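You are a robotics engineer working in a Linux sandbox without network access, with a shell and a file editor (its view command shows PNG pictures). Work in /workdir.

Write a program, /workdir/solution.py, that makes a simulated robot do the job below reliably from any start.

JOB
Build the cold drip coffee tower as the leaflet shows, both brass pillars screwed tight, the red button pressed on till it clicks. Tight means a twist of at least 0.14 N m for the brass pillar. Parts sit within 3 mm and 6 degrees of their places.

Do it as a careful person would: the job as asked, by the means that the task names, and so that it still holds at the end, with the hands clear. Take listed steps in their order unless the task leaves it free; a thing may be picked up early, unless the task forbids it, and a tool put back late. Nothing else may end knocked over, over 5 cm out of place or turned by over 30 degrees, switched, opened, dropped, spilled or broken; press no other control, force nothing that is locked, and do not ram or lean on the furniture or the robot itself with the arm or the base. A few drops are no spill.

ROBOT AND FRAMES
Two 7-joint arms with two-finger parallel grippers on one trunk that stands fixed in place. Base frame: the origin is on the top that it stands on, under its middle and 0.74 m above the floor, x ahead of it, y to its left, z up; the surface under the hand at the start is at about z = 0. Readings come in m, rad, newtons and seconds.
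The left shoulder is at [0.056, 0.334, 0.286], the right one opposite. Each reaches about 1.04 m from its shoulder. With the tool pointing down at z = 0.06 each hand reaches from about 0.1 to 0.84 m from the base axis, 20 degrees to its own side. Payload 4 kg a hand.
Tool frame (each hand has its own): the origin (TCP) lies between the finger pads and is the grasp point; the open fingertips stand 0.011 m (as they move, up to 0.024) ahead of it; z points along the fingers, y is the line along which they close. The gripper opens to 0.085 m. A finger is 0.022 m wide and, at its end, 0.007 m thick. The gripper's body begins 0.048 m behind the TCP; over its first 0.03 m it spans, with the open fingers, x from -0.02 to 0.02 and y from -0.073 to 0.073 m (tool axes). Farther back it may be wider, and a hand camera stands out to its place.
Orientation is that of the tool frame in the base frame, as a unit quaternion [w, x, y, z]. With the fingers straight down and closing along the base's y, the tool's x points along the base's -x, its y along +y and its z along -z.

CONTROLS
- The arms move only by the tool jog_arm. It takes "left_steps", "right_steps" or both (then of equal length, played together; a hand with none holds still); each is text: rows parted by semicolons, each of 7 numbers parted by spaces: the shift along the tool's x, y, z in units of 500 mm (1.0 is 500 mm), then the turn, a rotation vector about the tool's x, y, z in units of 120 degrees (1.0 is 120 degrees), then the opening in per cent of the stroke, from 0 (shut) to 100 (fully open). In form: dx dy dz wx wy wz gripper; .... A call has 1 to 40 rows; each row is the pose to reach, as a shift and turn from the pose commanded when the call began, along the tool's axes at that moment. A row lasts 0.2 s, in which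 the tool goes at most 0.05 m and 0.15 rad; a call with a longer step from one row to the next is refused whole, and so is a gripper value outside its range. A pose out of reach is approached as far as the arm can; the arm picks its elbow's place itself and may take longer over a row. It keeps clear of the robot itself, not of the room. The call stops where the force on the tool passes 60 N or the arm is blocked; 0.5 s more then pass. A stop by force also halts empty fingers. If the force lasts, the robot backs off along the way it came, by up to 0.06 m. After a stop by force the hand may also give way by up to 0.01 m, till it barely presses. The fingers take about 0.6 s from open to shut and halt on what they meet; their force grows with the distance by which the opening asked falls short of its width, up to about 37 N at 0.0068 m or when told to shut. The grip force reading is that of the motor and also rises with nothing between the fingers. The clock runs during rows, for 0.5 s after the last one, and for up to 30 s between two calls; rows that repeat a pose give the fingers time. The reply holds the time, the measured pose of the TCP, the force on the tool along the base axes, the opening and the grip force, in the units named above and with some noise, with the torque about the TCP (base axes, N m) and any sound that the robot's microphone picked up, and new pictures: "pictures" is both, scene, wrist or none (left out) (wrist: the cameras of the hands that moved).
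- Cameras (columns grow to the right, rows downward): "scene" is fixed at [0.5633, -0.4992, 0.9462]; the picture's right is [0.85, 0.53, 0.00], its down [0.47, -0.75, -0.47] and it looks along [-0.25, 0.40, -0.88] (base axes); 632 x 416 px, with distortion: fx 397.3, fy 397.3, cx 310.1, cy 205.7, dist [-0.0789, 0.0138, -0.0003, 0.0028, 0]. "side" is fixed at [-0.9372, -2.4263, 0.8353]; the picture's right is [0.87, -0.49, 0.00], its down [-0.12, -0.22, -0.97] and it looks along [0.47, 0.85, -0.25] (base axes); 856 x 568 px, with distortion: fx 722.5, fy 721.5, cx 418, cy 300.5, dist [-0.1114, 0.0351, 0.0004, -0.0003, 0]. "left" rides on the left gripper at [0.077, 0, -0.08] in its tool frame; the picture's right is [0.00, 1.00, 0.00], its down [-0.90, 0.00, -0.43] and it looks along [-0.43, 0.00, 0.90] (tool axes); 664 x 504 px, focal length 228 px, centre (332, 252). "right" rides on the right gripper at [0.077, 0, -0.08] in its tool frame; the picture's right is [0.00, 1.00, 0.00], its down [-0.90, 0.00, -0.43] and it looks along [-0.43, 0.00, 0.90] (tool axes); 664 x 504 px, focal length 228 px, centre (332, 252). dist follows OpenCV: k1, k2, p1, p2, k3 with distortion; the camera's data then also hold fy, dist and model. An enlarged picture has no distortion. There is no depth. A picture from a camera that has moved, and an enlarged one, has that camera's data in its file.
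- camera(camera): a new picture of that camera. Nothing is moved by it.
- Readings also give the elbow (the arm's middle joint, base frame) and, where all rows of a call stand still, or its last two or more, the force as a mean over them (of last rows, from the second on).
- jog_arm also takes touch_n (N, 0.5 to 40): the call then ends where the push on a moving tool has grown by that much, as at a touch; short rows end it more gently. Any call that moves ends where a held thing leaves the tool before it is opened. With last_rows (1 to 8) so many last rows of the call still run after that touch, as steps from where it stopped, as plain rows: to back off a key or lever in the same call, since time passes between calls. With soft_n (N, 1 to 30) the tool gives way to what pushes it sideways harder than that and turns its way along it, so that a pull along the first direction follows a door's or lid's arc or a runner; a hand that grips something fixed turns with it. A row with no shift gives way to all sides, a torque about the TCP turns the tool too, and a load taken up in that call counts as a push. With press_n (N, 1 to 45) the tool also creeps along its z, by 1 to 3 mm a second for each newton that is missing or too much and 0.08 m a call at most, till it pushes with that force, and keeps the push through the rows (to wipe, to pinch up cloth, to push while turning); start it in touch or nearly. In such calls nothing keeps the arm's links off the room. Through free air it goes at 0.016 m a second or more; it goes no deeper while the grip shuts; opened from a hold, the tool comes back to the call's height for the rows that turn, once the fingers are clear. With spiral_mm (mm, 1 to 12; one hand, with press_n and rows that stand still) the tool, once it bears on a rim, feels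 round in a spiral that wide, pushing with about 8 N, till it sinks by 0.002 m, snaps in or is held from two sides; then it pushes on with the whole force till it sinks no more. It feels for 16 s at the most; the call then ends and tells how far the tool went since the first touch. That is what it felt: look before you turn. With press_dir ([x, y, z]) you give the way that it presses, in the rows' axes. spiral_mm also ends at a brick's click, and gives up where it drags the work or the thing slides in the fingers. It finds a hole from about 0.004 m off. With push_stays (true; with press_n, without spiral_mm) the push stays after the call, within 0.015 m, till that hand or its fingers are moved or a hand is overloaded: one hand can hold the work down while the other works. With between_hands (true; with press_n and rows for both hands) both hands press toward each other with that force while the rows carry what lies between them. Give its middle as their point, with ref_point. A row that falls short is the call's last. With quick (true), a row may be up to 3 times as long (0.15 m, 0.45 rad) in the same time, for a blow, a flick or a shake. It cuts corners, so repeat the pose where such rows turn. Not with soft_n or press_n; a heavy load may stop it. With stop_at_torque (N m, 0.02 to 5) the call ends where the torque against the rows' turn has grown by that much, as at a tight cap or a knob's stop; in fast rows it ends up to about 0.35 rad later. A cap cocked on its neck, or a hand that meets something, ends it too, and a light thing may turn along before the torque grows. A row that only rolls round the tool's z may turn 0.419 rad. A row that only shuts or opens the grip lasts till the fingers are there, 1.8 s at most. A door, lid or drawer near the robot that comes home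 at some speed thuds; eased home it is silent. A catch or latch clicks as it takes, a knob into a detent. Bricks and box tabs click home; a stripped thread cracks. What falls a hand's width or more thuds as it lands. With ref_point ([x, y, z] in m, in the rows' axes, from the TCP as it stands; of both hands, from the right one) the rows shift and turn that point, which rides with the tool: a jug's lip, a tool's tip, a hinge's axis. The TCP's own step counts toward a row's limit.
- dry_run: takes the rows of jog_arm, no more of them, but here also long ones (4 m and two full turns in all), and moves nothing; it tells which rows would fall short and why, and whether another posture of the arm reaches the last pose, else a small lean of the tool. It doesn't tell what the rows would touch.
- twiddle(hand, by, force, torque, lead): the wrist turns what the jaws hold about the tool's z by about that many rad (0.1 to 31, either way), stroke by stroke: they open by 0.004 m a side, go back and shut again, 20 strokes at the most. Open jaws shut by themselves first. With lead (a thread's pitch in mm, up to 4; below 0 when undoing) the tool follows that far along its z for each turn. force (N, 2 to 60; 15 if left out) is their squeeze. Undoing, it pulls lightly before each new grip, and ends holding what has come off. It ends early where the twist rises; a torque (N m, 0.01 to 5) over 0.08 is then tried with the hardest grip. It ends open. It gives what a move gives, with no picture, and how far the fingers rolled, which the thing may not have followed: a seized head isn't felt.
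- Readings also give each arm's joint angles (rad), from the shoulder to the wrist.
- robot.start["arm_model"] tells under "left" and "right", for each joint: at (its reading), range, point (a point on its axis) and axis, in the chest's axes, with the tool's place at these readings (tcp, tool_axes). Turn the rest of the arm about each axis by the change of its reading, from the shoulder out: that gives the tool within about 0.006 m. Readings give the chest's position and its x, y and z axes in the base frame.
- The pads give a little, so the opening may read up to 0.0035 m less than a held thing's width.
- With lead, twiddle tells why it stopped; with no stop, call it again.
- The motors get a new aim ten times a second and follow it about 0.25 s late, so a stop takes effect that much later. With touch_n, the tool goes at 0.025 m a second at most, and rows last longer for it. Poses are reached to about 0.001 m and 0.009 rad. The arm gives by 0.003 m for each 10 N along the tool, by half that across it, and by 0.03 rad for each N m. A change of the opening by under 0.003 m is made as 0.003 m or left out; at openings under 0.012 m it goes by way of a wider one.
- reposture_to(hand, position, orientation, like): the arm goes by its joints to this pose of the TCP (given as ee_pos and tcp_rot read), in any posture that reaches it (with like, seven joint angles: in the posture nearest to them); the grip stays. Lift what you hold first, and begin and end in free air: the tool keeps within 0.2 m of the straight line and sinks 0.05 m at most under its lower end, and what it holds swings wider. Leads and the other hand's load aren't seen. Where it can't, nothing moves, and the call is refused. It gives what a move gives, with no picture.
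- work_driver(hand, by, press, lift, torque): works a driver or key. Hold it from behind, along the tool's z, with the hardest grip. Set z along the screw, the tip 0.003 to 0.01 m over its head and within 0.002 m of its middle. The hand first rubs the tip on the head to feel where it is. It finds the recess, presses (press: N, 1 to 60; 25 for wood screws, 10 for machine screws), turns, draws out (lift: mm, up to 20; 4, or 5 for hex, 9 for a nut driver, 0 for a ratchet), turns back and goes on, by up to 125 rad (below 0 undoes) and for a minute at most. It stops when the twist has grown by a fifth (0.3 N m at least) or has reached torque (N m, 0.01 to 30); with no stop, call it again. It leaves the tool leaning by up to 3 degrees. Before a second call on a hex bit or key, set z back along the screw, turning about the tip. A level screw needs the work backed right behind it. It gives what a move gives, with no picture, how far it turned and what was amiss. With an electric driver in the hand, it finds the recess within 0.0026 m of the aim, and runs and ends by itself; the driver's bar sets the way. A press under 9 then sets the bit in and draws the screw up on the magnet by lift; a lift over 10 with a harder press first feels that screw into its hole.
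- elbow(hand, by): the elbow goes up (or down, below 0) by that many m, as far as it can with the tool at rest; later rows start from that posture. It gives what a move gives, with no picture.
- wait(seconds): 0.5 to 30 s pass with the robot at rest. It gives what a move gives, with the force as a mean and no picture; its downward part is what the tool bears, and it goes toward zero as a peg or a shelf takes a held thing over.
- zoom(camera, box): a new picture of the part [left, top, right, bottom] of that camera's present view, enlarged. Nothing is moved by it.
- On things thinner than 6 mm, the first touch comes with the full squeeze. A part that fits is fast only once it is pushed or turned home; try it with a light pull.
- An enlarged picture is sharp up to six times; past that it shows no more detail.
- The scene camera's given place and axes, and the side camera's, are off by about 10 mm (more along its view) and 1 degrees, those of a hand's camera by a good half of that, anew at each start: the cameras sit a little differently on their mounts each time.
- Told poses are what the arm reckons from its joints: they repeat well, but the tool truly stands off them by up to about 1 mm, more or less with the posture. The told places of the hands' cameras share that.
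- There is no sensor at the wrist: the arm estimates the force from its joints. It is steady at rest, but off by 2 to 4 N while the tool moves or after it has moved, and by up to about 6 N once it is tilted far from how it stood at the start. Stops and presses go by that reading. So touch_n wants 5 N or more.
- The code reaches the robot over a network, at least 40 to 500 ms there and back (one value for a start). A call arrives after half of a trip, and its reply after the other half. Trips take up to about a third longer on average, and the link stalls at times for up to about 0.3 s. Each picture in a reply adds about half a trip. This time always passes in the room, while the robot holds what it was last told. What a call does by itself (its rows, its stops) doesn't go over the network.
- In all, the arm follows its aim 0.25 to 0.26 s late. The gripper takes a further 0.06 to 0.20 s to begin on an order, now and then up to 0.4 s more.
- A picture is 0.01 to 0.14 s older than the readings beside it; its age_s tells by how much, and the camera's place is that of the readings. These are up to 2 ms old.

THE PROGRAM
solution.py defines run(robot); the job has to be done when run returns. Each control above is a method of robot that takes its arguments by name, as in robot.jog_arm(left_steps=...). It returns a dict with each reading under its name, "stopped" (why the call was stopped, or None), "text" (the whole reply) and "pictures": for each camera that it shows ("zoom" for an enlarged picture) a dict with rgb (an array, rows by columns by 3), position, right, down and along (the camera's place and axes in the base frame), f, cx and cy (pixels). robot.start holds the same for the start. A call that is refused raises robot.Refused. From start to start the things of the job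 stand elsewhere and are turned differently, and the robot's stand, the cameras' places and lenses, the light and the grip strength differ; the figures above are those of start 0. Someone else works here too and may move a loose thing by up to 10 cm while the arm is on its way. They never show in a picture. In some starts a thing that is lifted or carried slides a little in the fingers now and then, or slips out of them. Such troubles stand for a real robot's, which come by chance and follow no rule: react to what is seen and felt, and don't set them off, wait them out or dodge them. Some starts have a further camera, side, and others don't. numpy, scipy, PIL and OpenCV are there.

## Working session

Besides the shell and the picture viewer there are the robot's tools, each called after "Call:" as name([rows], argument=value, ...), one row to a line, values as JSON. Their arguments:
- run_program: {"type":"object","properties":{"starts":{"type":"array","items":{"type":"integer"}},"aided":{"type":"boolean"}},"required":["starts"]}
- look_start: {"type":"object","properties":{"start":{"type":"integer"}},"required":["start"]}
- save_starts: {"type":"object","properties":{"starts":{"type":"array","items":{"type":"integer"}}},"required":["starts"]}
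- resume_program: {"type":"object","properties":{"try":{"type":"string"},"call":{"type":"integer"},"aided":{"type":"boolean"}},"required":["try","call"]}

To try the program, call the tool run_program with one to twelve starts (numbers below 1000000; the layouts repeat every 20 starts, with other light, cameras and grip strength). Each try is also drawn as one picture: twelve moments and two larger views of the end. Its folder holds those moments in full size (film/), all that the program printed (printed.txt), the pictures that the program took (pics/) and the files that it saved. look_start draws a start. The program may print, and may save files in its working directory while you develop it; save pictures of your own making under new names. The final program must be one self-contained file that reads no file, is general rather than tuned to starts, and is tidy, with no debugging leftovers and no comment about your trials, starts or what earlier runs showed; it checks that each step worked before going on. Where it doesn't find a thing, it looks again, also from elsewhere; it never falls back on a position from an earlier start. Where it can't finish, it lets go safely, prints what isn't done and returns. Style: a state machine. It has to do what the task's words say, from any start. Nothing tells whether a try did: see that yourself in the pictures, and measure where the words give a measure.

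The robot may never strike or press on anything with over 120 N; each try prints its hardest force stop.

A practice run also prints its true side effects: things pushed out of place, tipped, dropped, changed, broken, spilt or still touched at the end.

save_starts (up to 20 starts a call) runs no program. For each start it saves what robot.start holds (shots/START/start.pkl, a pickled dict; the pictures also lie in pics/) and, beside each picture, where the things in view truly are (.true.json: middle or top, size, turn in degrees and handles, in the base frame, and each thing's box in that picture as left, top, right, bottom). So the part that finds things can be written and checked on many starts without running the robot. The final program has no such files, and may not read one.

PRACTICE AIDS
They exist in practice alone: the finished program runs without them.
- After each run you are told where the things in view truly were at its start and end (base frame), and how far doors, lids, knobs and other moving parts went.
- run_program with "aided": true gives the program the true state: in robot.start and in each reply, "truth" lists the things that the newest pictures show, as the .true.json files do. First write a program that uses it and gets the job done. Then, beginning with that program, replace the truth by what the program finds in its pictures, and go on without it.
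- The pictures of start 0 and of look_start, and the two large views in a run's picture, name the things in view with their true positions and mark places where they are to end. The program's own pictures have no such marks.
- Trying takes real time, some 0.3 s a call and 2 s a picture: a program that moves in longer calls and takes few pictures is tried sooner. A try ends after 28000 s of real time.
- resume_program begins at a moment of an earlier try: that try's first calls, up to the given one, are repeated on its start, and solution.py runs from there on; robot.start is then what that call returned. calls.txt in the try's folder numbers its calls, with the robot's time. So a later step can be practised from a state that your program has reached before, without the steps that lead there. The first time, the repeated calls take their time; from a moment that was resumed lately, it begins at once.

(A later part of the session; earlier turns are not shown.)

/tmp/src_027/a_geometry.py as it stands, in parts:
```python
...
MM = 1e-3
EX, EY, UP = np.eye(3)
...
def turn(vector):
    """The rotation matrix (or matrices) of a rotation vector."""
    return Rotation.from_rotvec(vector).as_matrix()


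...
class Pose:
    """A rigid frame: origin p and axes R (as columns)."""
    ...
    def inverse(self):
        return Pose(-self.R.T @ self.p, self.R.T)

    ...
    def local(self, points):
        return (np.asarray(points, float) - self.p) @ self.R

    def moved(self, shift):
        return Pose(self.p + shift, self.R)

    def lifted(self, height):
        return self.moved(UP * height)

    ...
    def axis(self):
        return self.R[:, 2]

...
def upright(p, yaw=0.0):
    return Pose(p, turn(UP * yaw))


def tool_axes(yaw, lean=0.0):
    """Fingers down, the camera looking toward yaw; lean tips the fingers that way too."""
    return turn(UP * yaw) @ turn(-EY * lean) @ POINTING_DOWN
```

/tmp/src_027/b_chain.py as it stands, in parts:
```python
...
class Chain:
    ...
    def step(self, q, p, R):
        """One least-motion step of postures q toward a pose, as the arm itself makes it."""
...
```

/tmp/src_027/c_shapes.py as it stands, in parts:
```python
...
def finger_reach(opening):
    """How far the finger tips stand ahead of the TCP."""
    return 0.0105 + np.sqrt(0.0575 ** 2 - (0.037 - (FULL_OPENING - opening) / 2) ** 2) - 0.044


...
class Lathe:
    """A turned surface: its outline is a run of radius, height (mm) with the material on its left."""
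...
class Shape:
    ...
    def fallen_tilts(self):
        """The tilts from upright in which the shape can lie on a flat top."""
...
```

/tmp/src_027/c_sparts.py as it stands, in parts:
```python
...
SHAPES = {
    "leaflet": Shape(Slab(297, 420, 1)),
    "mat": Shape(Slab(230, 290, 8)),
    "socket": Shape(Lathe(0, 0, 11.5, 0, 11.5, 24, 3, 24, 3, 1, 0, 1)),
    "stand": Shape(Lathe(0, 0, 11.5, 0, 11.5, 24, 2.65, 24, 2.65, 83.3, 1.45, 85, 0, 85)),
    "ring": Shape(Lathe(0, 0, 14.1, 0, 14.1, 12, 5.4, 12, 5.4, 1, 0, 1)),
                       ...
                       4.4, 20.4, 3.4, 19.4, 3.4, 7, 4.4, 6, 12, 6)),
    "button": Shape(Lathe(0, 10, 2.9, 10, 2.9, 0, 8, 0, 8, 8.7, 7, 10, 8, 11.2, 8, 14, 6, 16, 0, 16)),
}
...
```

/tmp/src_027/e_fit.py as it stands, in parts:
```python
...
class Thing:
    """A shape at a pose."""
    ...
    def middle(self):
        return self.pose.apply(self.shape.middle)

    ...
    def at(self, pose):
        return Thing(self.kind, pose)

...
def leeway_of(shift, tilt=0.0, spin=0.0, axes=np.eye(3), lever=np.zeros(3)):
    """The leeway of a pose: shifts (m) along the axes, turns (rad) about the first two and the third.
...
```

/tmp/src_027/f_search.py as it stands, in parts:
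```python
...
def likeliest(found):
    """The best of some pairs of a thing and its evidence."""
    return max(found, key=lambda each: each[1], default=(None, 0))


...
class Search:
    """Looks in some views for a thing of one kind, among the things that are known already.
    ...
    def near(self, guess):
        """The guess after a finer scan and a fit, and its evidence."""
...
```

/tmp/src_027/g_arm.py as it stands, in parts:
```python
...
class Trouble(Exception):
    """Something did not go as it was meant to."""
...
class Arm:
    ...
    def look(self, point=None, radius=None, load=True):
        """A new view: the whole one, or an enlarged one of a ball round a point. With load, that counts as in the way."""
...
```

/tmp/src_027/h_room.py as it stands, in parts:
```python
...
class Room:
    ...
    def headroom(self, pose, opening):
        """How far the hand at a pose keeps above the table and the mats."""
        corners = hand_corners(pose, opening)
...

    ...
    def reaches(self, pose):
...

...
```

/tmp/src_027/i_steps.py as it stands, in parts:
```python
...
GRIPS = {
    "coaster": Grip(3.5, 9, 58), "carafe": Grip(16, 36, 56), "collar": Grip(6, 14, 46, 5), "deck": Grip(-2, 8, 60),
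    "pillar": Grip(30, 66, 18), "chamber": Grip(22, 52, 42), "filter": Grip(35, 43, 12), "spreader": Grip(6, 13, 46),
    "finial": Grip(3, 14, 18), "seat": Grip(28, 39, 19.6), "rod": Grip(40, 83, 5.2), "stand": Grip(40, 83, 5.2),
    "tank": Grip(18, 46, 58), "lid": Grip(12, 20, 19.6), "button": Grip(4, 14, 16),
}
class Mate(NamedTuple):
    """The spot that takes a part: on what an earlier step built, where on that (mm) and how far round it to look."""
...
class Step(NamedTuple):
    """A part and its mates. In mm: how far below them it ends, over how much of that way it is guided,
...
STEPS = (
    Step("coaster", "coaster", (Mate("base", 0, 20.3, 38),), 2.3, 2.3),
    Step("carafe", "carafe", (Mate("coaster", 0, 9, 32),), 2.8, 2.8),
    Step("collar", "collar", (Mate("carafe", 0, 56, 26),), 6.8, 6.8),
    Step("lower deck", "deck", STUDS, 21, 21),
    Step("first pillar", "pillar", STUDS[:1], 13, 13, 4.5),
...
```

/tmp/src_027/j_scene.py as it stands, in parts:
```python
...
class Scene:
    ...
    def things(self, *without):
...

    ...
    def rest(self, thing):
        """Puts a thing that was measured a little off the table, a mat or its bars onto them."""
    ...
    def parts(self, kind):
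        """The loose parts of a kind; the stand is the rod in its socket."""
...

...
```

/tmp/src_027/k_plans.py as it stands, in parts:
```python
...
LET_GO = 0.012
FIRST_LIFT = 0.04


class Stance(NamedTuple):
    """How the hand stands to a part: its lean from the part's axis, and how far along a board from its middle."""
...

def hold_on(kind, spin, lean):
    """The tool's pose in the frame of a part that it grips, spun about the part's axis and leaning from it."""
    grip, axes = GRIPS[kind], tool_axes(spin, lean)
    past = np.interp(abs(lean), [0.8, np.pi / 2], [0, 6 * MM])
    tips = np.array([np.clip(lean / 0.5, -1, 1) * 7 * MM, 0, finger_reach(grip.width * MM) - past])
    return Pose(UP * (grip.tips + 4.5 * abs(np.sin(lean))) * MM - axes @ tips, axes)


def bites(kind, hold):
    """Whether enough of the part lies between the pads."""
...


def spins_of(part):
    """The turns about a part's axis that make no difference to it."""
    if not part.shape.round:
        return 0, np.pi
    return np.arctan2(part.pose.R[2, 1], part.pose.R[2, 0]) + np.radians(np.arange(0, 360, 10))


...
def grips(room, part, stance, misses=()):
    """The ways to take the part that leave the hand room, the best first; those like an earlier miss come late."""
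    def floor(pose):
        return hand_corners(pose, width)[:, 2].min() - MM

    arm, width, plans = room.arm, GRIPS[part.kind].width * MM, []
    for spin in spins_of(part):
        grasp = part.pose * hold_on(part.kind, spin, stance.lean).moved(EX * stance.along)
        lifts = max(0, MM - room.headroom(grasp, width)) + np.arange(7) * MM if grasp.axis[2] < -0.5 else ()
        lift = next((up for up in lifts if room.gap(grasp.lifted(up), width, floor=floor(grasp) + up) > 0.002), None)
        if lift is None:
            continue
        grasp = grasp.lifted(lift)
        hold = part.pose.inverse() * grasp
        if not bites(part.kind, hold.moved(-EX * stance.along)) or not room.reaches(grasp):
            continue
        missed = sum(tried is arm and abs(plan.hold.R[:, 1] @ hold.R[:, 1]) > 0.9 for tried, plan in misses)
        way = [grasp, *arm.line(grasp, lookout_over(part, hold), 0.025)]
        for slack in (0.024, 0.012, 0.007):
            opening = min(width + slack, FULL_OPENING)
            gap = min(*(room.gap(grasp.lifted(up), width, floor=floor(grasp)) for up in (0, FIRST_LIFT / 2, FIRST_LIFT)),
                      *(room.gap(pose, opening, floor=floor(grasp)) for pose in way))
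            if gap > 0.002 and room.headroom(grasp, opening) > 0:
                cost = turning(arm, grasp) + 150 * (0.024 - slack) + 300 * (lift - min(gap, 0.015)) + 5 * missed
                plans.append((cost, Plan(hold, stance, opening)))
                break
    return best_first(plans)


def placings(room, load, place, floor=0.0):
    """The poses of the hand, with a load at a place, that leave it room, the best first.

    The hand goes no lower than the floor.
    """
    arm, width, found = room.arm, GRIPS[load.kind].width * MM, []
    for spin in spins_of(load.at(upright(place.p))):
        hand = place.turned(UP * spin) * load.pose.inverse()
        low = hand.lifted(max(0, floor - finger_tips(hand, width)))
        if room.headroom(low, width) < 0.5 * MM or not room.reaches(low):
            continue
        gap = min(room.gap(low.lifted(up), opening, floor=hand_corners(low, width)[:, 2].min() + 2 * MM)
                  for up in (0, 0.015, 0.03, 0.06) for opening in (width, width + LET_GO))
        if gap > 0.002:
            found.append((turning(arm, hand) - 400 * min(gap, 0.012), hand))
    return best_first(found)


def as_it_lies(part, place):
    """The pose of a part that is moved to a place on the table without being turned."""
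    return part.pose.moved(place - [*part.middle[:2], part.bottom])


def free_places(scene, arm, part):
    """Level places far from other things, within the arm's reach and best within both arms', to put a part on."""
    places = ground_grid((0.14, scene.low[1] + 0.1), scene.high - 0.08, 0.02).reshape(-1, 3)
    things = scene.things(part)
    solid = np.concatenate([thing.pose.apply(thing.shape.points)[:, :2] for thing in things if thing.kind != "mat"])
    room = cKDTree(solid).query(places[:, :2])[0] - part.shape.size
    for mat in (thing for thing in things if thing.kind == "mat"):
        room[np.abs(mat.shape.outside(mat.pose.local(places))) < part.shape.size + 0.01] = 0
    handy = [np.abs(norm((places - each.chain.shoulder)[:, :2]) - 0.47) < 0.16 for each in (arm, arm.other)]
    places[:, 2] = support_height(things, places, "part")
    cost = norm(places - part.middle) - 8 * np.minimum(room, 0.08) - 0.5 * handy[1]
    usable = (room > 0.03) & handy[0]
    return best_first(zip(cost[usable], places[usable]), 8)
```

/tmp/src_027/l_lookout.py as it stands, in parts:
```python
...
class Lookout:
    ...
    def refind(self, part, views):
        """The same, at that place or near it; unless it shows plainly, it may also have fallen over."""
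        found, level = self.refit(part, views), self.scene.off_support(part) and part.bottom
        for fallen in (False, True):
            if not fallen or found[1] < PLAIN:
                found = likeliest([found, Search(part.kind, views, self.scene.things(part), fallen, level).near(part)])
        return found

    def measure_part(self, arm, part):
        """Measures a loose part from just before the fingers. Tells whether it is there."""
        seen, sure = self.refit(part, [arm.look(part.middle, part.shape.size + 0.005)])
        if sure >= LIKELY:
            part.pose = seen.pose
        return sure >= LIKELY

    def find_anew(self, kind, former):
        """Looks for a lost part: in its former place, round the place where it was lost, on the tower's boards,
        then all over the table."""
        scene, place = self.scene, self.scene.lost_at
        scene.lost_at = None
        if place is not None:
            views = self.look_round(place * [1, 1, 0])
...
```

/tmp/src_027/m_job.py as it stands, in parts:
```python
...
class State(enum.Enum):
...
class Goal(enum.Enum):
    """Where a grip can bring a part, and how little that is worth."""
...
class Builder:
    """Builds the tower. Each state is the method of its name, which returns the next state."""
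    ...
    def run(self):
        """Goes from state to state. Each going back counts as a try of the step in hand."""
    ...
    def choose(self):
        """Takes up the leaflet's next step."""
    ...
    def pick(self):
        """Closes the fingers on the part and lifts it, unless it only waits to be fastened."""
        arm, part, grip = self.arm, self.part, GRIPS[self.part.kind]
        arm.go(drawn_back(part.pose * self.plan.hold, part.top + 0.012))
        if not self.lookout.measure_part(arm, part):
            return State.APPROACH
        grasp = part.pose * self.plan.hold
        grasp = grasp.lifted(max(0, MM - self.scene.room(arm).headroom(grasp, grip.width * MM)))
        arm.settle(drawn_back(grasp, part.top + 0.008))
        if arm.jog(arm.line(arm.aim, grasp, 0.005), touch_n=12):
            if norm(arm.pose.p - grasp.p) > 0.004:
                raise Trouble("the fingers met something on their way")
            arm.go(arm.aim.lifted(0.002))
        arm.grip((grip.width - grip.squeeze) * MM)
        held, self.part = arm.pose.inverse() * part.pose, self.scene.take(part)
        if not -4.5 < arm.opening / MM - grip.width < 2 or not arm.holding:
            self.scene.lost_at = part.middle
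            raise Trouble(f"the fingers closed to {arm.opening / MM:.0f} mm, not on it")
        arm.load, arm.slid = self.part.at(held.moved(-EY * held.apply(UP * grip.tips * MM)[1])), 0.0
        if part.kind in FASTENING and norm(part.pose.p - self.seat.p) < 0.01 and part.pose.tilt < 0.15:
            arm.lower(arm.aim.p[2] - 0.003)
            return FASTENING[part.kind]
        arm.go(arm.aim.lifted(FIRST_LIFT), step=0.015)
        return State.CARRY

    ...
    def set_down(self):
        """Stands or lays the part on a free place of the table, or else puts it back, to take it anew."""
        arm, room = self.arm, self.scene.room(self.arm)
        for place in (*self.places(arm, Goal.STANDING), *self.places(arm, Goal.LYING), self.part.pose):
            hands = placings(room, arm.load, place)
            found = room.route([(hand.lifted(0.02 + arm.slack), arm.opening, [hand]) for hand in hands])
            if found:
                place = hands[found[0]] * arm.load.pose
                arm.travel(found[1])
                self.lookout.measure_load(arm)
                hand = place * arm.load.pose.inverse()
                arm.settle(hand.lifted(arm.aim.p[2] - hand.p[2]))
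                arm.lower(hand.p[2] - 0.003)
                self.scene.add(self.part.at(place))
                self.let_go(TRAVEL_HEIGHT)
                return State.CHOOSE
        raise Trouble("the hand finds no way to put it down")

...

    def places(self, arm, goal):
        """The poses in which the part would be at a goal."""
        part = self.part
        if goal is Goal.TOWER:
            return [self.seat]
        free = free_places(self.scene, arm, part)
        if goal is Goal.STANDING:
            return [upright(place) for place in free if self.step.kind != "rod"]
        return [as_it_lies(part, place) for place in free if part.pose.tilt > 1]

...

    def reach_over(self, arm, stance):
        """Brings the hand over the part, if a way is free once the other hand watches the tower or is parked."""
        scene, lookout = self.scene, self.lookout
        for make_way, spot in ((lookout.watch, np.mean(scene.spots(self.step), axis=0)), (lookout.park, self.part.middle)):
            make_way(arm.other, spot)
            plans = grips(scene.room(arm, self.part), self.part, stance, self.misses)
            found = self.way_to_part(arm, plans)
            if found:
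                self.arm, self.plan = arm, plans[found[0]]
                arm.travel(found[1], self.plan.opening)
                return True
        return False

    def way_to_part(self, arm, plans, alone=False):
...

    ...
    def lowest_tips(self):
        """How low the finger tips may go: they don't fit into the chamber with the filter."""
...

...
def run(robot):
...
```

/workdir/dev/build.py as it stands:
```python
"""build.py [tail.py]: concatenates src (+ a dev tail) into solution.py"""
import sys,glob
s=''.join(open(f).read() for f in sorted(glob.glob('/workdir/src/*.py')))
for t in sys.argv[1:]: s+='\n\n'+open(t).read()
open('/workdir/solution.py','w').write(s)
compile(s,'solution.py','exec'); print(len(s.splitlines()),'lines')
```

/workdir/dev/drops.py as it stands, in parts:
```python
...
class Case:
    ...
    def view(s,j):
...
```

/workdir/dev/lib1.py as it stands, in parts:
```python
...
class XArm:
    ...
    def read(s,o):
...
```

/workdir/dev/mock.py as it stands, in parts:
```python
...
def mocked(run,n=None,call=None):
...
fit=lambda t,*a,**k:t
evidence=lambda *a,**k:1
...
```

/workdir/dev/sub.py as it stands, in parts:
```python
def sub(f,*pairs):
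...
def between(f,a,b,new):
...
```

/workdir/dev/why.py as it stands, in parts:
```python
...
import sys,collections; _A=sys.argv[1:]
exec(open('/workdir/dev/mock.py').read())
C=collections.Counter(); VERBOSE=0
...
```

```bash
cd /workdir
python3 - <<'E'
exec(open('dev/sub.py').read())
sub('src/c_sparts.py','Lathe(0, 10, 2.9, 10, 2.9, 0, 8, 0, 8, 8.7,','Lathe(0, 8.6, 2.9, 8.6, 2.9, 0.6, 3.5, 0, 8, 0, 8, 8.7,')
sub('src/l_lookout.py','''                found = likeliest([found, Search(part.kind, views, self.scene.things(part), fallen, level).near(part)])
        return found
''','''                found = likeliest([found, Search(part.kind, views, self.scene.things(part), fallen, level).near(part)])
        return self.either_way_up(part, *found, views[0])

    def either_way_up(self, part, seen, sure, view):
        """The part as it was seen or turned end for end, with its evidence. The face toward the camera tells which."""
        def face(thing):
            end = thing.shape.middle * 2 * (thing.pose.local(view.camera.p)[2] > thing.shape.middle[2])
            return evidence(thing, [view], others, (end, 0.92 * thing.shape.radius))

        if not part.shape.round or part.kind in ("rod", "stand"):
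            return seen, sure
        others, turned = self.scene.things(part), seen.at(seen.pose.turned(seen.pose.R[:, 0] * np.pi, seen.middle))
        turned = fit(turned, [view], leeway_of([0.002, 0.002, 0.0007]), others)
        ways = (seen, sure), (turned, evidence(turned, [view], others))
        return max(ways, key=lambda way: way[1] + 0.5 * face(way[0]) + 0.05 * way[0].pose.axis[2])
''')
sub('src/k_plans.py','''def hold_on(kind, spin, lean):
    """The tool's pose in the frame of a part that it grips, spun about the part's axis and leaning from it."""
    grip, axes = GRIPS[kind], tool_axes(spin, lean)
''','''def hold_on(part, spin, lean):
    """The tool's pose in the frame of a part that it grips, spun about the part's axis and leaning from it.

    A part that stands on its head is taken from its other end.
    """
    grip, axes = GRIPS[part.kind], tool_axes(spin, lean)
''','''    return Pose(UP * (grip.tips + 4.5 * abs(np.sin(lean))) * MM - axes @ tips, axes)
''','''    hold = Pose(UP * (grip.tips + 4.5 * abs(np.sin(lean))) * MM - axes @ tips, axes)
    return hold.turned(EX * np.pi * (part.pose.tilt > ON_ITS_HEAD), UP * (grip.tips + grip.top) / 2 * MM)
''','hold_on(part.kind, spin, stance.lean)','hold_on(part, spin, stance.lean)',
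'''FIRST_LIFT = 0.04
''','''FIRST_LIFT = 0.04
ON_ITS_SIDE, ON_ITS_HEAD = 1.0, 2.4
''',
'''        if room.headroom(low, width) < 0.5 * MM or not room.reaches(low):''','''        if low.axis[2] > 0.05 or room.headroom(low, width) < 0.5 * MM or not room.reaches(low):''')
between('src/k_plans.py','def as_it_lies','def free_places','''def laid_down(load, place):
    """The pose in which a load lies on its side at a place, with the hand above it."""
    tilt = min(load.shape.fallen_tilts(), key=lambda tilt: abs(tilt - np.pi / 2))
    x, y, _ = load.pose.inverse().axis
    lying = load.at(Pose(R=turn(EY * tilt) @ turn(-UP * np.arctan2(y, x))))
    return lying.pose.moved(place - [*lying.middle[:2], lying.bottom])


''')
between('src/m_job.py','    def places(self','    def reach_over','''    def places(self, arm, load, goal):
        """The poses in which the part, held as that load, would be at a goal."""
        if goal is Goal.TOWER:
            return [self.seat]
        free = free_places(self.scene, arm, self.part)
        if goal is Goal.STANDING:
            return [upright(place) for place in free if load.kind != "rod"]
        return [laid_down(load, place) for place in free if self.part.pose.tilt > ON_ITS_SIDE and load.shape.round]

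    def can_take(self, arm, stance, goal):
        """Whether the hand, in that stance, could take the part and bring it to the goal."""
        room = self.scene.room(arm, self.part, alone=True)
        plans = grips(room, self.part, stance, self.misses)
        if not plans:
            return False
        load, floor = Thing(self.step.kind, plans[0].hold.inverse()), self.lowest_tips() * (goal is Goal.TOWER)
        return (any(placings(room, load, place, floor) for place in self.places(arm, load, goal)[:2])
                and self.way_to_part(arm, plans, alone=True))

''')
sub('src/m_job.py','''        for place in (*self.places(arm, Goal.STANDING), *self.places(arm, Goal.LYING), self.part.pose):
''','''        places = [place for goal in (Goal.STANDING, Goal.LYING) for place in self.places(arm, arm.load, goal)]
        for place in (*places, self.part.pose):
''','''        if not self.lookout.measure_part(arm, part):
            return State.APPROACH
''','''        if not self.lookout.measure_part(arm, part) and len(self.misses) < 2:
            raise Trouble("it doesn't show from just before the fingers")
''')
E
cat > /tmp/b5.py <<'E'
exec(open('/workdir/dev/common.py').read())
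for k in GRIPS: print(k,np.degrees(SHAPES[k].fallen_tilts()).round())
E
python3 /tmp/b5.py
cat > /tmp/b6.py <<'E'
exec(open('/workdir/dev/mock.py').read())
import sys
kind=sys.argv[1]; n=[s.kind for s in STEPS].index(kind)
for r in sys.argv[2:]:
    b=mocked(r,n); p=b.scene.parts(kind)[0]; p.pose=p.pose.turned(EX*np.pi,p.middle); b.scene.rest(p)
    ch=b.choose
    b.choose=lambda: State.DONE if len(b.scene.tower)-1>n else ch()
    print(r); t0=time.process_time(); b.run(); print(len(b.scene.tower)-1>n,b.tries,f'{time.process_time()-t0:.0f}s')
E
OMP_NUM_THREADS=1 python3 /tmp/b6.py button 027_start91 027_start92 027_start93 027_start94 027_start95
```

```text
coaster [ 90. 180.]
carafe [180.  90.]
collar [ 90. 180.]
deck []
pillar [90.]
chamber [180.  65.  98.]
filter [180. 106.]
spreader [180.  90.]
finial [90.]
seat [180.  36. 143.]
rod [90.]
stand [98.]
tank [ 90. 180.]
lid [180.]
button [ 90. 180.]
027_start91
button, approach: neither hand can get at it
  recover button right yaw -0 lean 0 -> CHOOSE [0.0s]
button, approach: neither hand can get at it
  recover button right yaw -0 lean 0 -> CHOOSE [0.0s]
button, approach: neither hand can get at it
  recover button right yaw -0 lean 0 -> CHOOSE [0.0s]
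button, approach: neither hand can get at it
Not done: button
False 15 77s
027_start92
button, approach: neither hand can get at it
  recover button right yaw 105 lean 22 -> CHOOSE [0.0s]
button, approach: neither hand can get at it
  recover button right yaw 105 lean 22 -> CHOOSE [0.0s]
button, approach: neither hand can get at it
  recover button right yaw 105 lean 22 -> CHOOSE [0.0s]
button, approach: neither hand can get at it
Not done: button
False 15 76s
027_start93
button, approach: neither hand can get at it
  recover button right yaw 170 lean 0 -> CHOOSE [0.0s]
button, approach: neither hand can get at it
  recover button right yaw 170 lean 0 -> CHOOSE [0.0s]
button, approach: neither hand can get at it
  recover button right yaw 170 lean 0 -> CHOOSE [0.0s]
button, approach: neither hand can get at it
Not done: button
False 15 62s
027_start94
button, approach: neither hand can get at it
  recover button right yaw -90 lean 0 -> CHOOSE [0.0s]
button, approach: neither hand can get at it
  recover button right yaw -90 lean 0 -> CHOOSE [0.0s]
button, approach: neither hand can get at it
  recover button right yaw -90 lean 0 -> CHOOSE [0.0s]
button, approach: neither hand can get at it
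Not done: button
False 15 117s
027_start95
button, approach: neither hand can get at it
  recover button right yaw 121 lean 0 -> CHOOSE [0.0s]
button, approach: neither hand can get at it
  recover button right yaw 121 lean 0 -> CHOOSE [0.0s]
button, approach: neither hand can get at it
  recover button right yaw 121 lean 0 -> CHOOSE [0.0s]
button, approach: neither hand can get at it
Not done: button
False 15 68s
```

```bash
cd /workdir; cat > /tmp/b7.py <<'E'
exec(open('/workdir/dev/mock.py').read())
kind='button'; n=[s.kind for s in STEPS].index(kind)
b=mocked('027_start91',n); p=b.scene.parts(kind)[0]; p.pose=p.pose.turned(EX*np.pi,p.middle); b.scene.rest(p)
b.choose(); arm=b.arms[0]; room=b.scene.room(arm,p,alone=True); w=.016
for L in (32,38,45,50,-32,-40,-45,-50,-55,-60,-65):
    h=hold_on(p,0,np.radians(L)); g=p.pose*h
    plans=grips(room,p,Stance(np.radians(L),0)); s=f'{L} headroom {room.headroom(g,w)*1000:.1f} bites {bites(kind,h)} plans {len(plans)}'
    lift=max(0,MM-room.headroom(g,w)); h=plans[0].hold if plans else p.pose.inverse()*g.lifted(lift)
    load=Thing(kind,h.inverse()); pl=b.places(arm,load,Goal.LYING)[0]; hand=pl*h
    print(s,'bites',bites(kind,h),'| lying: hand lean',np.degrees(np.pi-hand.tilt).round(),'headroom',round(room.headroom(hand,w)*1000,1),len(placings(room,load,pl)), 'part in tool',h.local(p.shape.middle)*1000)
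print(finger_reach(w))
E
OMP_NUM_THREADS=1 python3 /tmp/b7.py
```

```text
32 headroom 2.0 bites True plans 24 bites True | lying: hand lean 58.0 headroom -7.7 0 part in tool [ 5.084  0.    20.886]
38 headroom 2.0 bites True plans 24 bites True | lying: hand lean 52.0 headroom -6.6 0 part in tool [ 5.012 -0.    21.407]
45 headroom 2.0 bites True plans 16 bites True | lying: hand lean 45.0 headroom -5.1 0 part in tool [ 5.007  0.    21.959]
50 headroom 1.6 bites True plans 10 bites True | lying: hand lean 40.0 headroom -4.3 0 part in tool [ 5.044 -0.    21.745]
-32 headroom 2.0 bites True plans 24 bites True | lying: hand lean 58.0 headroom -16.7 0 part in tool [-5.084  0.    20.886]
-40 headroom 2.0 bites True plans 24 bites True | lying: hand lean 50.0 headroom -6.2 0 part in tool [-5.003  0.    21.572]
-45 headroom 2.0 bites True plans 18 bites True | lying: hand lean 45.0 headroom -5.1 0 part in tool [-5.007 -0.    21.959]
-50 headroom 1.6 bites True plans 17 bites True | lying: hand lean 40.0 headroom -4.3 0 part in tool [-5.044 -0.    21.745]
-55 headroom 1.3 bites True plans 16 bites True | lying: hand lean 35.0 headroom -3.7 0 part in tool [-5.105  0.    21.38 ]
-60 headroom 1.0 bites True plans 9 bites True | lying: hand lean 30.0 headroom -2.9 0 part in tool [-5.179  0.    20.976]
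-65 headroom 0.9 bites True plans 0 bites True | lying: hand lean 25.0 headroom -2.3 0 part in tool [-5.349  0.    20.579]
0.023951958191170478
```

```bash
cd /workdir; python3 - <<'E'
exec(open('dev/sub.py').read())
between('src/k_plans.py','def hold_on','def spins_of','''def hold_on(part, spin, lean):
    """The tool's pose in the frame of a part that it grips, spun about the part's axis and leaning from it.

    A part on its head is taken from its other end; a slim one by the middle of the tips, so that it can be laid down.
    """
    grip, axes, inverted = GRIPS[part.kind], tool_axes(spin, lean), part.pose.tilt > ON_ITS_HEAD
    aside = 0 if inverted and grip.width < 22 else np.clip(lean / 0.5, -1, 1) * 7 * MM
    past = np.interp(abs(lean), [0.8, np.pi / 2], [0, 6 * MM])
    tips = np.array([aside, 0, finger_reach(grip.width * MM) - past])
    hold = Pose(UP * (grip.tips + 4.5 * abs(np.sin(lean))) * MM - axes @ tips, axes)
    return hold.turned(EX * np.pi * inverted, UP * (grip.tips + grip.top) / 2 * MM)


def bites(part, hold):
    """Whether enough of the part lies between the pads."""
    grip = GRIPS[part.kind]
    line = hold.local(UP * np.arange(max(grip.tips, 0) + 0.5, grip.top)[:, None] * MM)
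    between = np.abs(line / MM - (0, 0, finger_reach(grip.width * MM) / MM - 18.5)) < (11.5, 2, 18.5)
    return between.all(axis=1).sum() >= min(10, len(line) * (0.3 if part.pose.tilt > ON_ITS_HEAD else 0.55))


''')
sub('src/k_plans.py','bites(part.kind, hold.moved','bites(part, hold.moved','[*lying.middle[:2], lying.bottom])','[*lying.middle[:2], lying.bottom - MM])')
E
sed -i 's/bites(kind,h)/bites(p,h)/g' /tmp/b7.py; OMP_NUM_THREADS=1 python3 /tmp/b7.py;  OMP_NUM_THREADS=1 python3 /tmp/b6.py button 027_start91 027_start92 027_start93 027_start94 027_start95
```

```text
32 headroom -1.7 bites True plans 24 bites True | lying: hand lean 58.0 headroom -0.8 0 part in tool [-0.48   0.    23.184]
38 headroom -2.3 bites True plans 24 bites True | lying: hand lean 52.0 headroom -0.1 0 part in tool [ 0.049  0.    24.015]
45 headroom -2.9 bites True plans 16 bites True | lying: hand lean 45.0 headroom 0.8 20 part in tool [ 0.8    0.    24.752]
50 headroom -3.7 bites True plans 10 bites True | lying: hand lean 40.0 headroom 1.2 22 part in tool [ 1.665 -0.    24.783]
-32 headroom -1.7 bites True plans 24 bites True | lying: hand lean 58.0 headroom -9.8 0 part in tool [ 0.48   0.    23.184]
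-40 headroom -2.5 bites True plans 21 bites True | lying: hand lean 50.0 headroom 0.2 0 part in tool [-0.252 -0.    24.252]
-45 headroom -2.9 bites True plans 18 bites True | lying: hand lean 45.0 headroom 0.9 20 part in tool [-0.8    0.    24.752]
-50 headroom -3.7 bites True plans 17 bites True | lying: hand lean 40.0 headroom 1.2 22 part in tool [-1.665 -0.    24.783]
-55 headroom -4.4 bites True plans 14 bites True | lying: hand lean 35.0 headroom 1.4 24 part in tool [-2.567  0.    24.505]
-60 headroom -5.0 bites True plans 9 bites True | lying: hand lean 30.0 headroom 1.6 24 part in tool [-3.396 -0.    23.988]
-65 headroom -5.4 bites True plans 0 bites True | lying: hand lean 25.0 headroom 1.7 24 part in tool [-4.099  0.    23.26 ]
0.023951958191170478
027_start91
  approach button right yaw -70 lean 45 -> LOCATE [11.7s]
  carry button right yaw -70 lean 45 -> SET_DOWN [0.3s]
  set_down button right yaw -90 lean 45 -> CHOOSE [0.4s]
  approach button right yaw -90 lean 18 -> LOCATE [1.5s]
  carry button right yaw -90 lean 72 -> ALIGN [0.2s]
True 2 14s
027_start92
  approach button right yaw 100 lean 45 -> LOCATE [11.4s]
  carry button right yaw 100 lean 45 -> SET_DOWN [0.1s]
  set_down button right yaw -110 lean 45 -> CHOOSE [0.5s]
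  approach button right yaw -110 lean 18 -> LOCATE [1.7s]
  carry button right yaw -90 lean 72 -> ALIGN [0.3s]
True 2 14s
027_start93
  approach button right yaw 50 lean 45 -> LOCATE [9.4s]
  carry button right yaw 50 lean 45 -> SET_DOWN [0.0s]
  set_down button right yaw -70 lean 45 -> CHOOSE [1.6s]
  approach button right yaw -70 lean 18 -> LOCATE [1.8s]
  carry button right yaw -80 lean 72 -> ALIGN [0.2s]
True 2 13s
027_start94
  approach button right yaw 150 lean 45 -> LOCATE [29.1s]
  carry button right yaw 150 lean 45 -> SET_DOWN [0.1s]
  set_down button right yaw 140 lean 45 -> CHOOSE [0.3s]
  approach button right yaw 140 lean 18 -> LOCATE [0.4s]
  carry button right yaw -90 lean 72 -> ALIGN [0.4s]
True 2 30s
027_start95
  approach button right yaw 100 lean 45 -> LOCATE [18.2s]
  carry button right yaw 100 lean 45 -> SET_DOWN [0.0s]
  set_down button right yaw -80 lean 45 -> CHOOSE [0.3s]
  approach button right yaw -80 lean 0 -> LOCATE [3.5s]
  carry button right yaw -90 lean 90 -> ALIGN [0.4s]
True 2 22s
```

```bash
cd /workdir; cat > /tmp/flipcfg.py <<'E'
STEPS=(Step("button","button",(Mate("base",0,18,38),),0,0),)
def _click(b):
    b.fastened=True; return State.RELEASE
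Builder.click=_click
E
python3 dev/build.py dev/tail_log.py /tmp/flipcfg.py
```

```text
2435 lines
```

Call:
run_program(starts=[11,51,71,92])

```text
start 11: the program ran to its end; ended at 218 s after 99 calls; force stops 0; side effects: none; picture: runs/028_start11/film.png
truly, at the start (base frame, m): drip tower base middle [0.282, 0.089, 0.061], turned -172.0 degrees; cork coaster middle [0.31, 0.21, 0.021], turned -90.0 degrees; glass carafe middle [0.442, -0.006, 0.028], turned 139.0 degrees; carafe collar middle [0.171, -0.065, 0.007], turned -138.0 degrees; walnut deck middle [0.375, 0.37, 0.02], turned -90.0 degrees; walnut deck middle [0.465, 0.37, 0.02], turned -90.0 degrees; pillar finial middle [0.395, 0.25, 0.019], turned -90.0 degrees; pillar finial middle [0.242, 0.311, 0.011], turned 47.0 degrees; amber coffee chamber middle [0.192, -0.301, 0.026], turned -156.0 degrees; stem filter middle [0.368, -0.166, 0.03], turned 2.0 degrees; drip spreader middle [0.472, -0.11, 0.015], turned -90.0 degrees; drip valve seat middle [0.39, -0.097, 0.028], turned -41.0 degrees; valve rod middle [0.415, -0.337, 0.05], turned -90.0 degrees; blue water tank middle [0.558, -0.378, 0.023], turned -19.0 degrees; tank lid middle [0.48, -0.244, 0.018], turned 101.0 degrees; brass pillar middle [0.47, 0.25, 0.051], turned -90.0 degrees
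truly, at the end (base frame, m): drip tower base middle [0.282, 0.089, 0.061], turned -172.0 degrees; cork coaster middle [0.31, 0.21, 0.021], turned -90.0 degrees; glass carafe middle [0.442, -0.006, 0.028], turned 139.0 degrees; carafe collar middle [0.171, -0.065, 0.007], turned -138.0 degrees; walnut deck middle [0.375, 0.37, 0.02], turned -90.0 degrees; walnut deck middle [0.465, 0.37, 0.02], turned -90.0 degrees; pillar finial middle [0.395, 0.25, 0.019], turned -90.0 degrees; pillar finial middle [0.242, 0.311, 0.011], turned 47.0 degrees; amber coffee chamber middle [0.192, -0.301, 0.026], turned -156.0 degrees; stem filter middle [0.368, -0.166, 0.03], turned 2.0 degrees; drip spreader middle [0.472, -0.11, 0.015], turned -90.0 degrees; drip valve seat middle [0.39, -0.097, 0.028], turned -41.0 degrees; valve rod middle [0.415, -0.337, 0.05], turned -90.0 degrees; blue water tank middle [0.558, -0.378, 0.023], turned -19.0 degrees; tank lid middle [0.48, -0.244, 0.018], turned 101.0 degrees; brass pillar middle [0.47, 0.25, 0.051], turned -90.0 degrees
The tower is built.

start 51: the program ran to its end; ended at 611 s after 254 calls; force stops 0; side effects: none; picture: runs/028_start51/film.png
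truly, at the start (base frame, m): drip tower base middle [0.282, 0.089, 0.061], turned -172.0 degrees; cork coaster middle [0.31, 0.21, 0.021], turned -90.0 degrees; glass carafe middle [0.442, -0.006, 0.028], turned 139.0 degrees; carafe collar middle [0.171, -0.065, 0.007], turned -138.0 degrees; walnut deck middle [0.375, 0.37, 0.02], turned -90.0 degrees; walnut deck middle [0.465, 0.37, 0.02], turned -90.0 degrees; pillar finial middle [0.395, 0.25, 0.019], turned -90.0 degrees; pillar finial middle [0.242, 0.311, 0.011], turned 47.0 degrees; amber coffee chamber middle [0.192, -0.301, 0.026], turned -156.0 degrees; stem filter middle [0.368, -0.166, 0.03], turned 2.0 degrees; drip spreader middle [0.472, -0.11, 0.015], turned -90.0 degrees; drip valve seat middle [0.39, -0.097, 0.028], turned -41.0 degrees; valve rod middle [0.415, -0.337, 0.05], turned -90.0 degrees; blue water tank middle [0.558, -0.378, 0.023], turned -19.0 degrees; tank lid middle [0.48, -0.244, 0.018], turned 101.0 degrees; brass pillar middle [0.47, 0.25, 0.051], turned -90.0 degrees
truly, at the end (base frame, m): drip tower base middle [0.282, 0.089, 0.061], turned -172.0 degrees; cork coaster middle [0.31, 0.21, 0.021], turned -90.0 degrees; glass carafe middle [0.442, -0.006, 0.028], turned 139.0 degrees; carafe collar middle [0.171, -0.065, 0.007], turned -138.0 degrees; walnut deck middle [0.375, 0.37, 0.02], turned -90.0 degrees; walnut deck middle [0.465, 0.37, 0.02], turned -90.0 degrees; pillar finial middle [0.395, 0.25, 0.019], turned -90.0 degrees; pillar finial middle [0.242, 0.311, 0.011], turned 47.0 degrees; amber coffee chamber middle [0.192, -0.301, 0.026], turned -156.0 degrees; stem filter middle [0.368, -0.166, 0.03], turned 2.0 degrees; drip spreader middle [0.472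, -0.11, 0.015], turned -90.0 degrees; drip valve seat middle [0.39, -0.097, 0.028], turned -41.0 degrees; valve rod middle [0.415, -0.337, 0.05], turned -90.0 degrees; blue water tank middle [0.558, -0.378, 0.023], turned -19.0 degrees; tank lid middle [0.48, -0.244, 0.018], turned 101.0 degrees; brass pillar middle [0.47, 0.25, 0.051], turned -90.0 degrees
The tower is built.

start 71: the program ran to its end; ended at 457 s after 172 calls; force stops 0; side effects: none; picture: runs/028_start71/film.png
truly, at the start (base frame, m): drip tower base middle [0.282, 0.089, 0.061], turned -172.0 degrees; cork coaster middle [0.31, 0.21, 0.021], turned -90.0 degrees; glass carafe middle [0.442, -0.006, 0.028], turned 139.0 degrees; carafe collar middle [0.171, -0.065, 0.007], turned -138.0 degrees; walnut deck middle [0.375, 0.37, 0.02], turned -90.0 degrees; walnut deck middle [0.465, 0.37, 0.02], turned -90.0 degrees; pillar finial middle [0.395, 0.25, 0.019], turned -90.0 degrees; pillar finial middle [0.242, 0.311, 0.011], turned 47.0 degrees; amber coffee chamber middle [0.192, -0.301, 0.026], turned -156.0 degrees; stem filter middle [0.368, -0.166, 0.03], turned 2.0 degrees; drip spreader middle [0.472, -0.11, 0.015], turned -90.0 degrees; drip valve seat middle [0.39, -0.097, 0.028], turned -41.0 degrees; valve rod middle [0.415, -0.337, 0.05], turned -90.0 degrees; blue water tank middle [0.558, -0.378, 0.023], turned -19.0 degrees; tank lid middle [0.48, -0.244, 0.018], turned 101.0 degrees; brass pillar middle [0.47, 0.25, 0.051], turned -90.0 degrees
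truly, at the end (base frame, m): drip tower base middle [0.282, 0.089, 0.061], turned -172.0 degrees; cork coaster middle [0.31, 0.21, 0.021], turned -90.0 degrees; glass carafe middle [0.442, -0.006, 0.028], turned 139.0 degrees; carafe collar middle [0.171, -0.065, 0.007], turned -138.0 degrees; walnut deck middle [0.375, 0.37, 0.02], turned -90.0 degrees; walnut deck middle [0.465, 0.37, 0.02], turned -90.0 degrees; pillar finial middle [0.395, 0.25, 0.019], turned -90.0 degrees; pillar finial middle [0.242, 0.311, 0.011], turned 47.0 degrees; amber coffee chamber middle [0.192, -0.301, 0.026], turned -156.0 degrees; stem filter middle [0.368, -0.166, 0.03], turned 2.0 degrees; drip spreader middle [0.472, -0.11, 0.015], turned -90.0 degrees; drip valve seat middle [0.39, -0.097, 0.028], turned -41.0 degrees; valve rod middle [0.415, -0.337, 0.05], turned -90.0 degrees; blue water tank middle [0.558, -0.378, 0.023], turned -19.0 degrees; tank lid middle [0.48, -0.244, 0.018], turned 101.0 degrees; brass pillar middle [0.47, 0.25, 0.051], turned -90.0 degrees
button, pick: it doesn't show from just before the fingers
button, verify: it isn't firmly in its place yet
The tower is built.

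start 92: the program ran to its end; ended at 131 s after 65 calls; force stops 0; side effects: none; picture: runs/028_start92/film.png
truly, at the start (base frame, m): drip tower base middle [0.321, 0.039, 0.061], turned -104.0 degrees; cork coaster middle [0.298, 0.206, 0.021], turned -88.0 degrees; glass carafe middle [0.642, -0.264, 0.028], turned -91.0 degrees; carafe collar middle [0.442, -0.007, 0.007], turned -15.0 degrees; walnut deck middle [0.358, 0.368, 0.02], turned -88.0 degrees; walnut deck middle [0.448, 0.371, 0.02], turned -88.0 degrees; pillar finial middle [0.381, 0.248, 0.019], turned -88.0 degrees; pillar finial middle [0.229, -0.055, 0.011], turned 54.0 degrees; amber coffee chamber middle [0.372, -0.403, 0.026], turned -165.0 degrees; stem filter middle [0.385, -0.165, 0.03], turned -100.0 degrees; drip spreader middle [0.3, -0.105, 0.015], turned 9.0 degrees; drip valve seat middle [0.427, -0.273, 0.028], turned -110.0 degrees; valve rod middle [0.415, -0.337, 0.05], turned -90.0 degrees; blue water tank middle [0.278, -0.368, 0.029], turned -12.0 degrees; tank lid middle [0.173, -0.189, 0.01], turned 7.0 degrees; brass pillar middle [0.456, 0.251, 0.051], turned -88.0 degrees
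truly, at the end (base frame, m): drip tower base middle [0.321, 0.039, 0.061], turned -104.0 degrees; cork coaster middle [0.298, 0.206, 0.021], turned -88.0 degrees; glass carafe middle [0.642, -0.264, 0.028], turned -91.0 degrees; carafe collar middle [0.442, -0.007, 0.007], turned -15.0 degrees; walnut deck middle [0.358, 0.368, 0.02], turned -88.0 degrees; walnut deck middle [0.448, 0.371, 0.02], turned -88.0 degrees; pillar finial middle [0.381, 0.248, 0.019], turned -88.0 degrees; pillar finial middle [0.229, -0.055, 0.011], turned 54.0 degrees; amber coffee chamber middle [0.372, -0.403, 0.026], turned -165.0 degrees; stem filter middle [0.385, -0.165, 0.03], turned -100.0 degrees; drip spreader middle [0.3, -0.105, 0.015], turned 9.0 degrees; drip valve seat middle [0.427, -0.273, 0.028], turned -110.0 degrees; valve rod middle [0.415, -0.337, 0.05], turned -90.0 degrees; blue water tank middle [0.278, -0.368, 0.029], turned -12.0 degrees; tank lid middle [0.173, -0.189, 0.01], turned 7.0 degrees; brass pillar middle [0.456, 0.251, 0.051], turned -88.0 degrees
button, pick: it doesn't show from just before the fingers
The tower is built.
```

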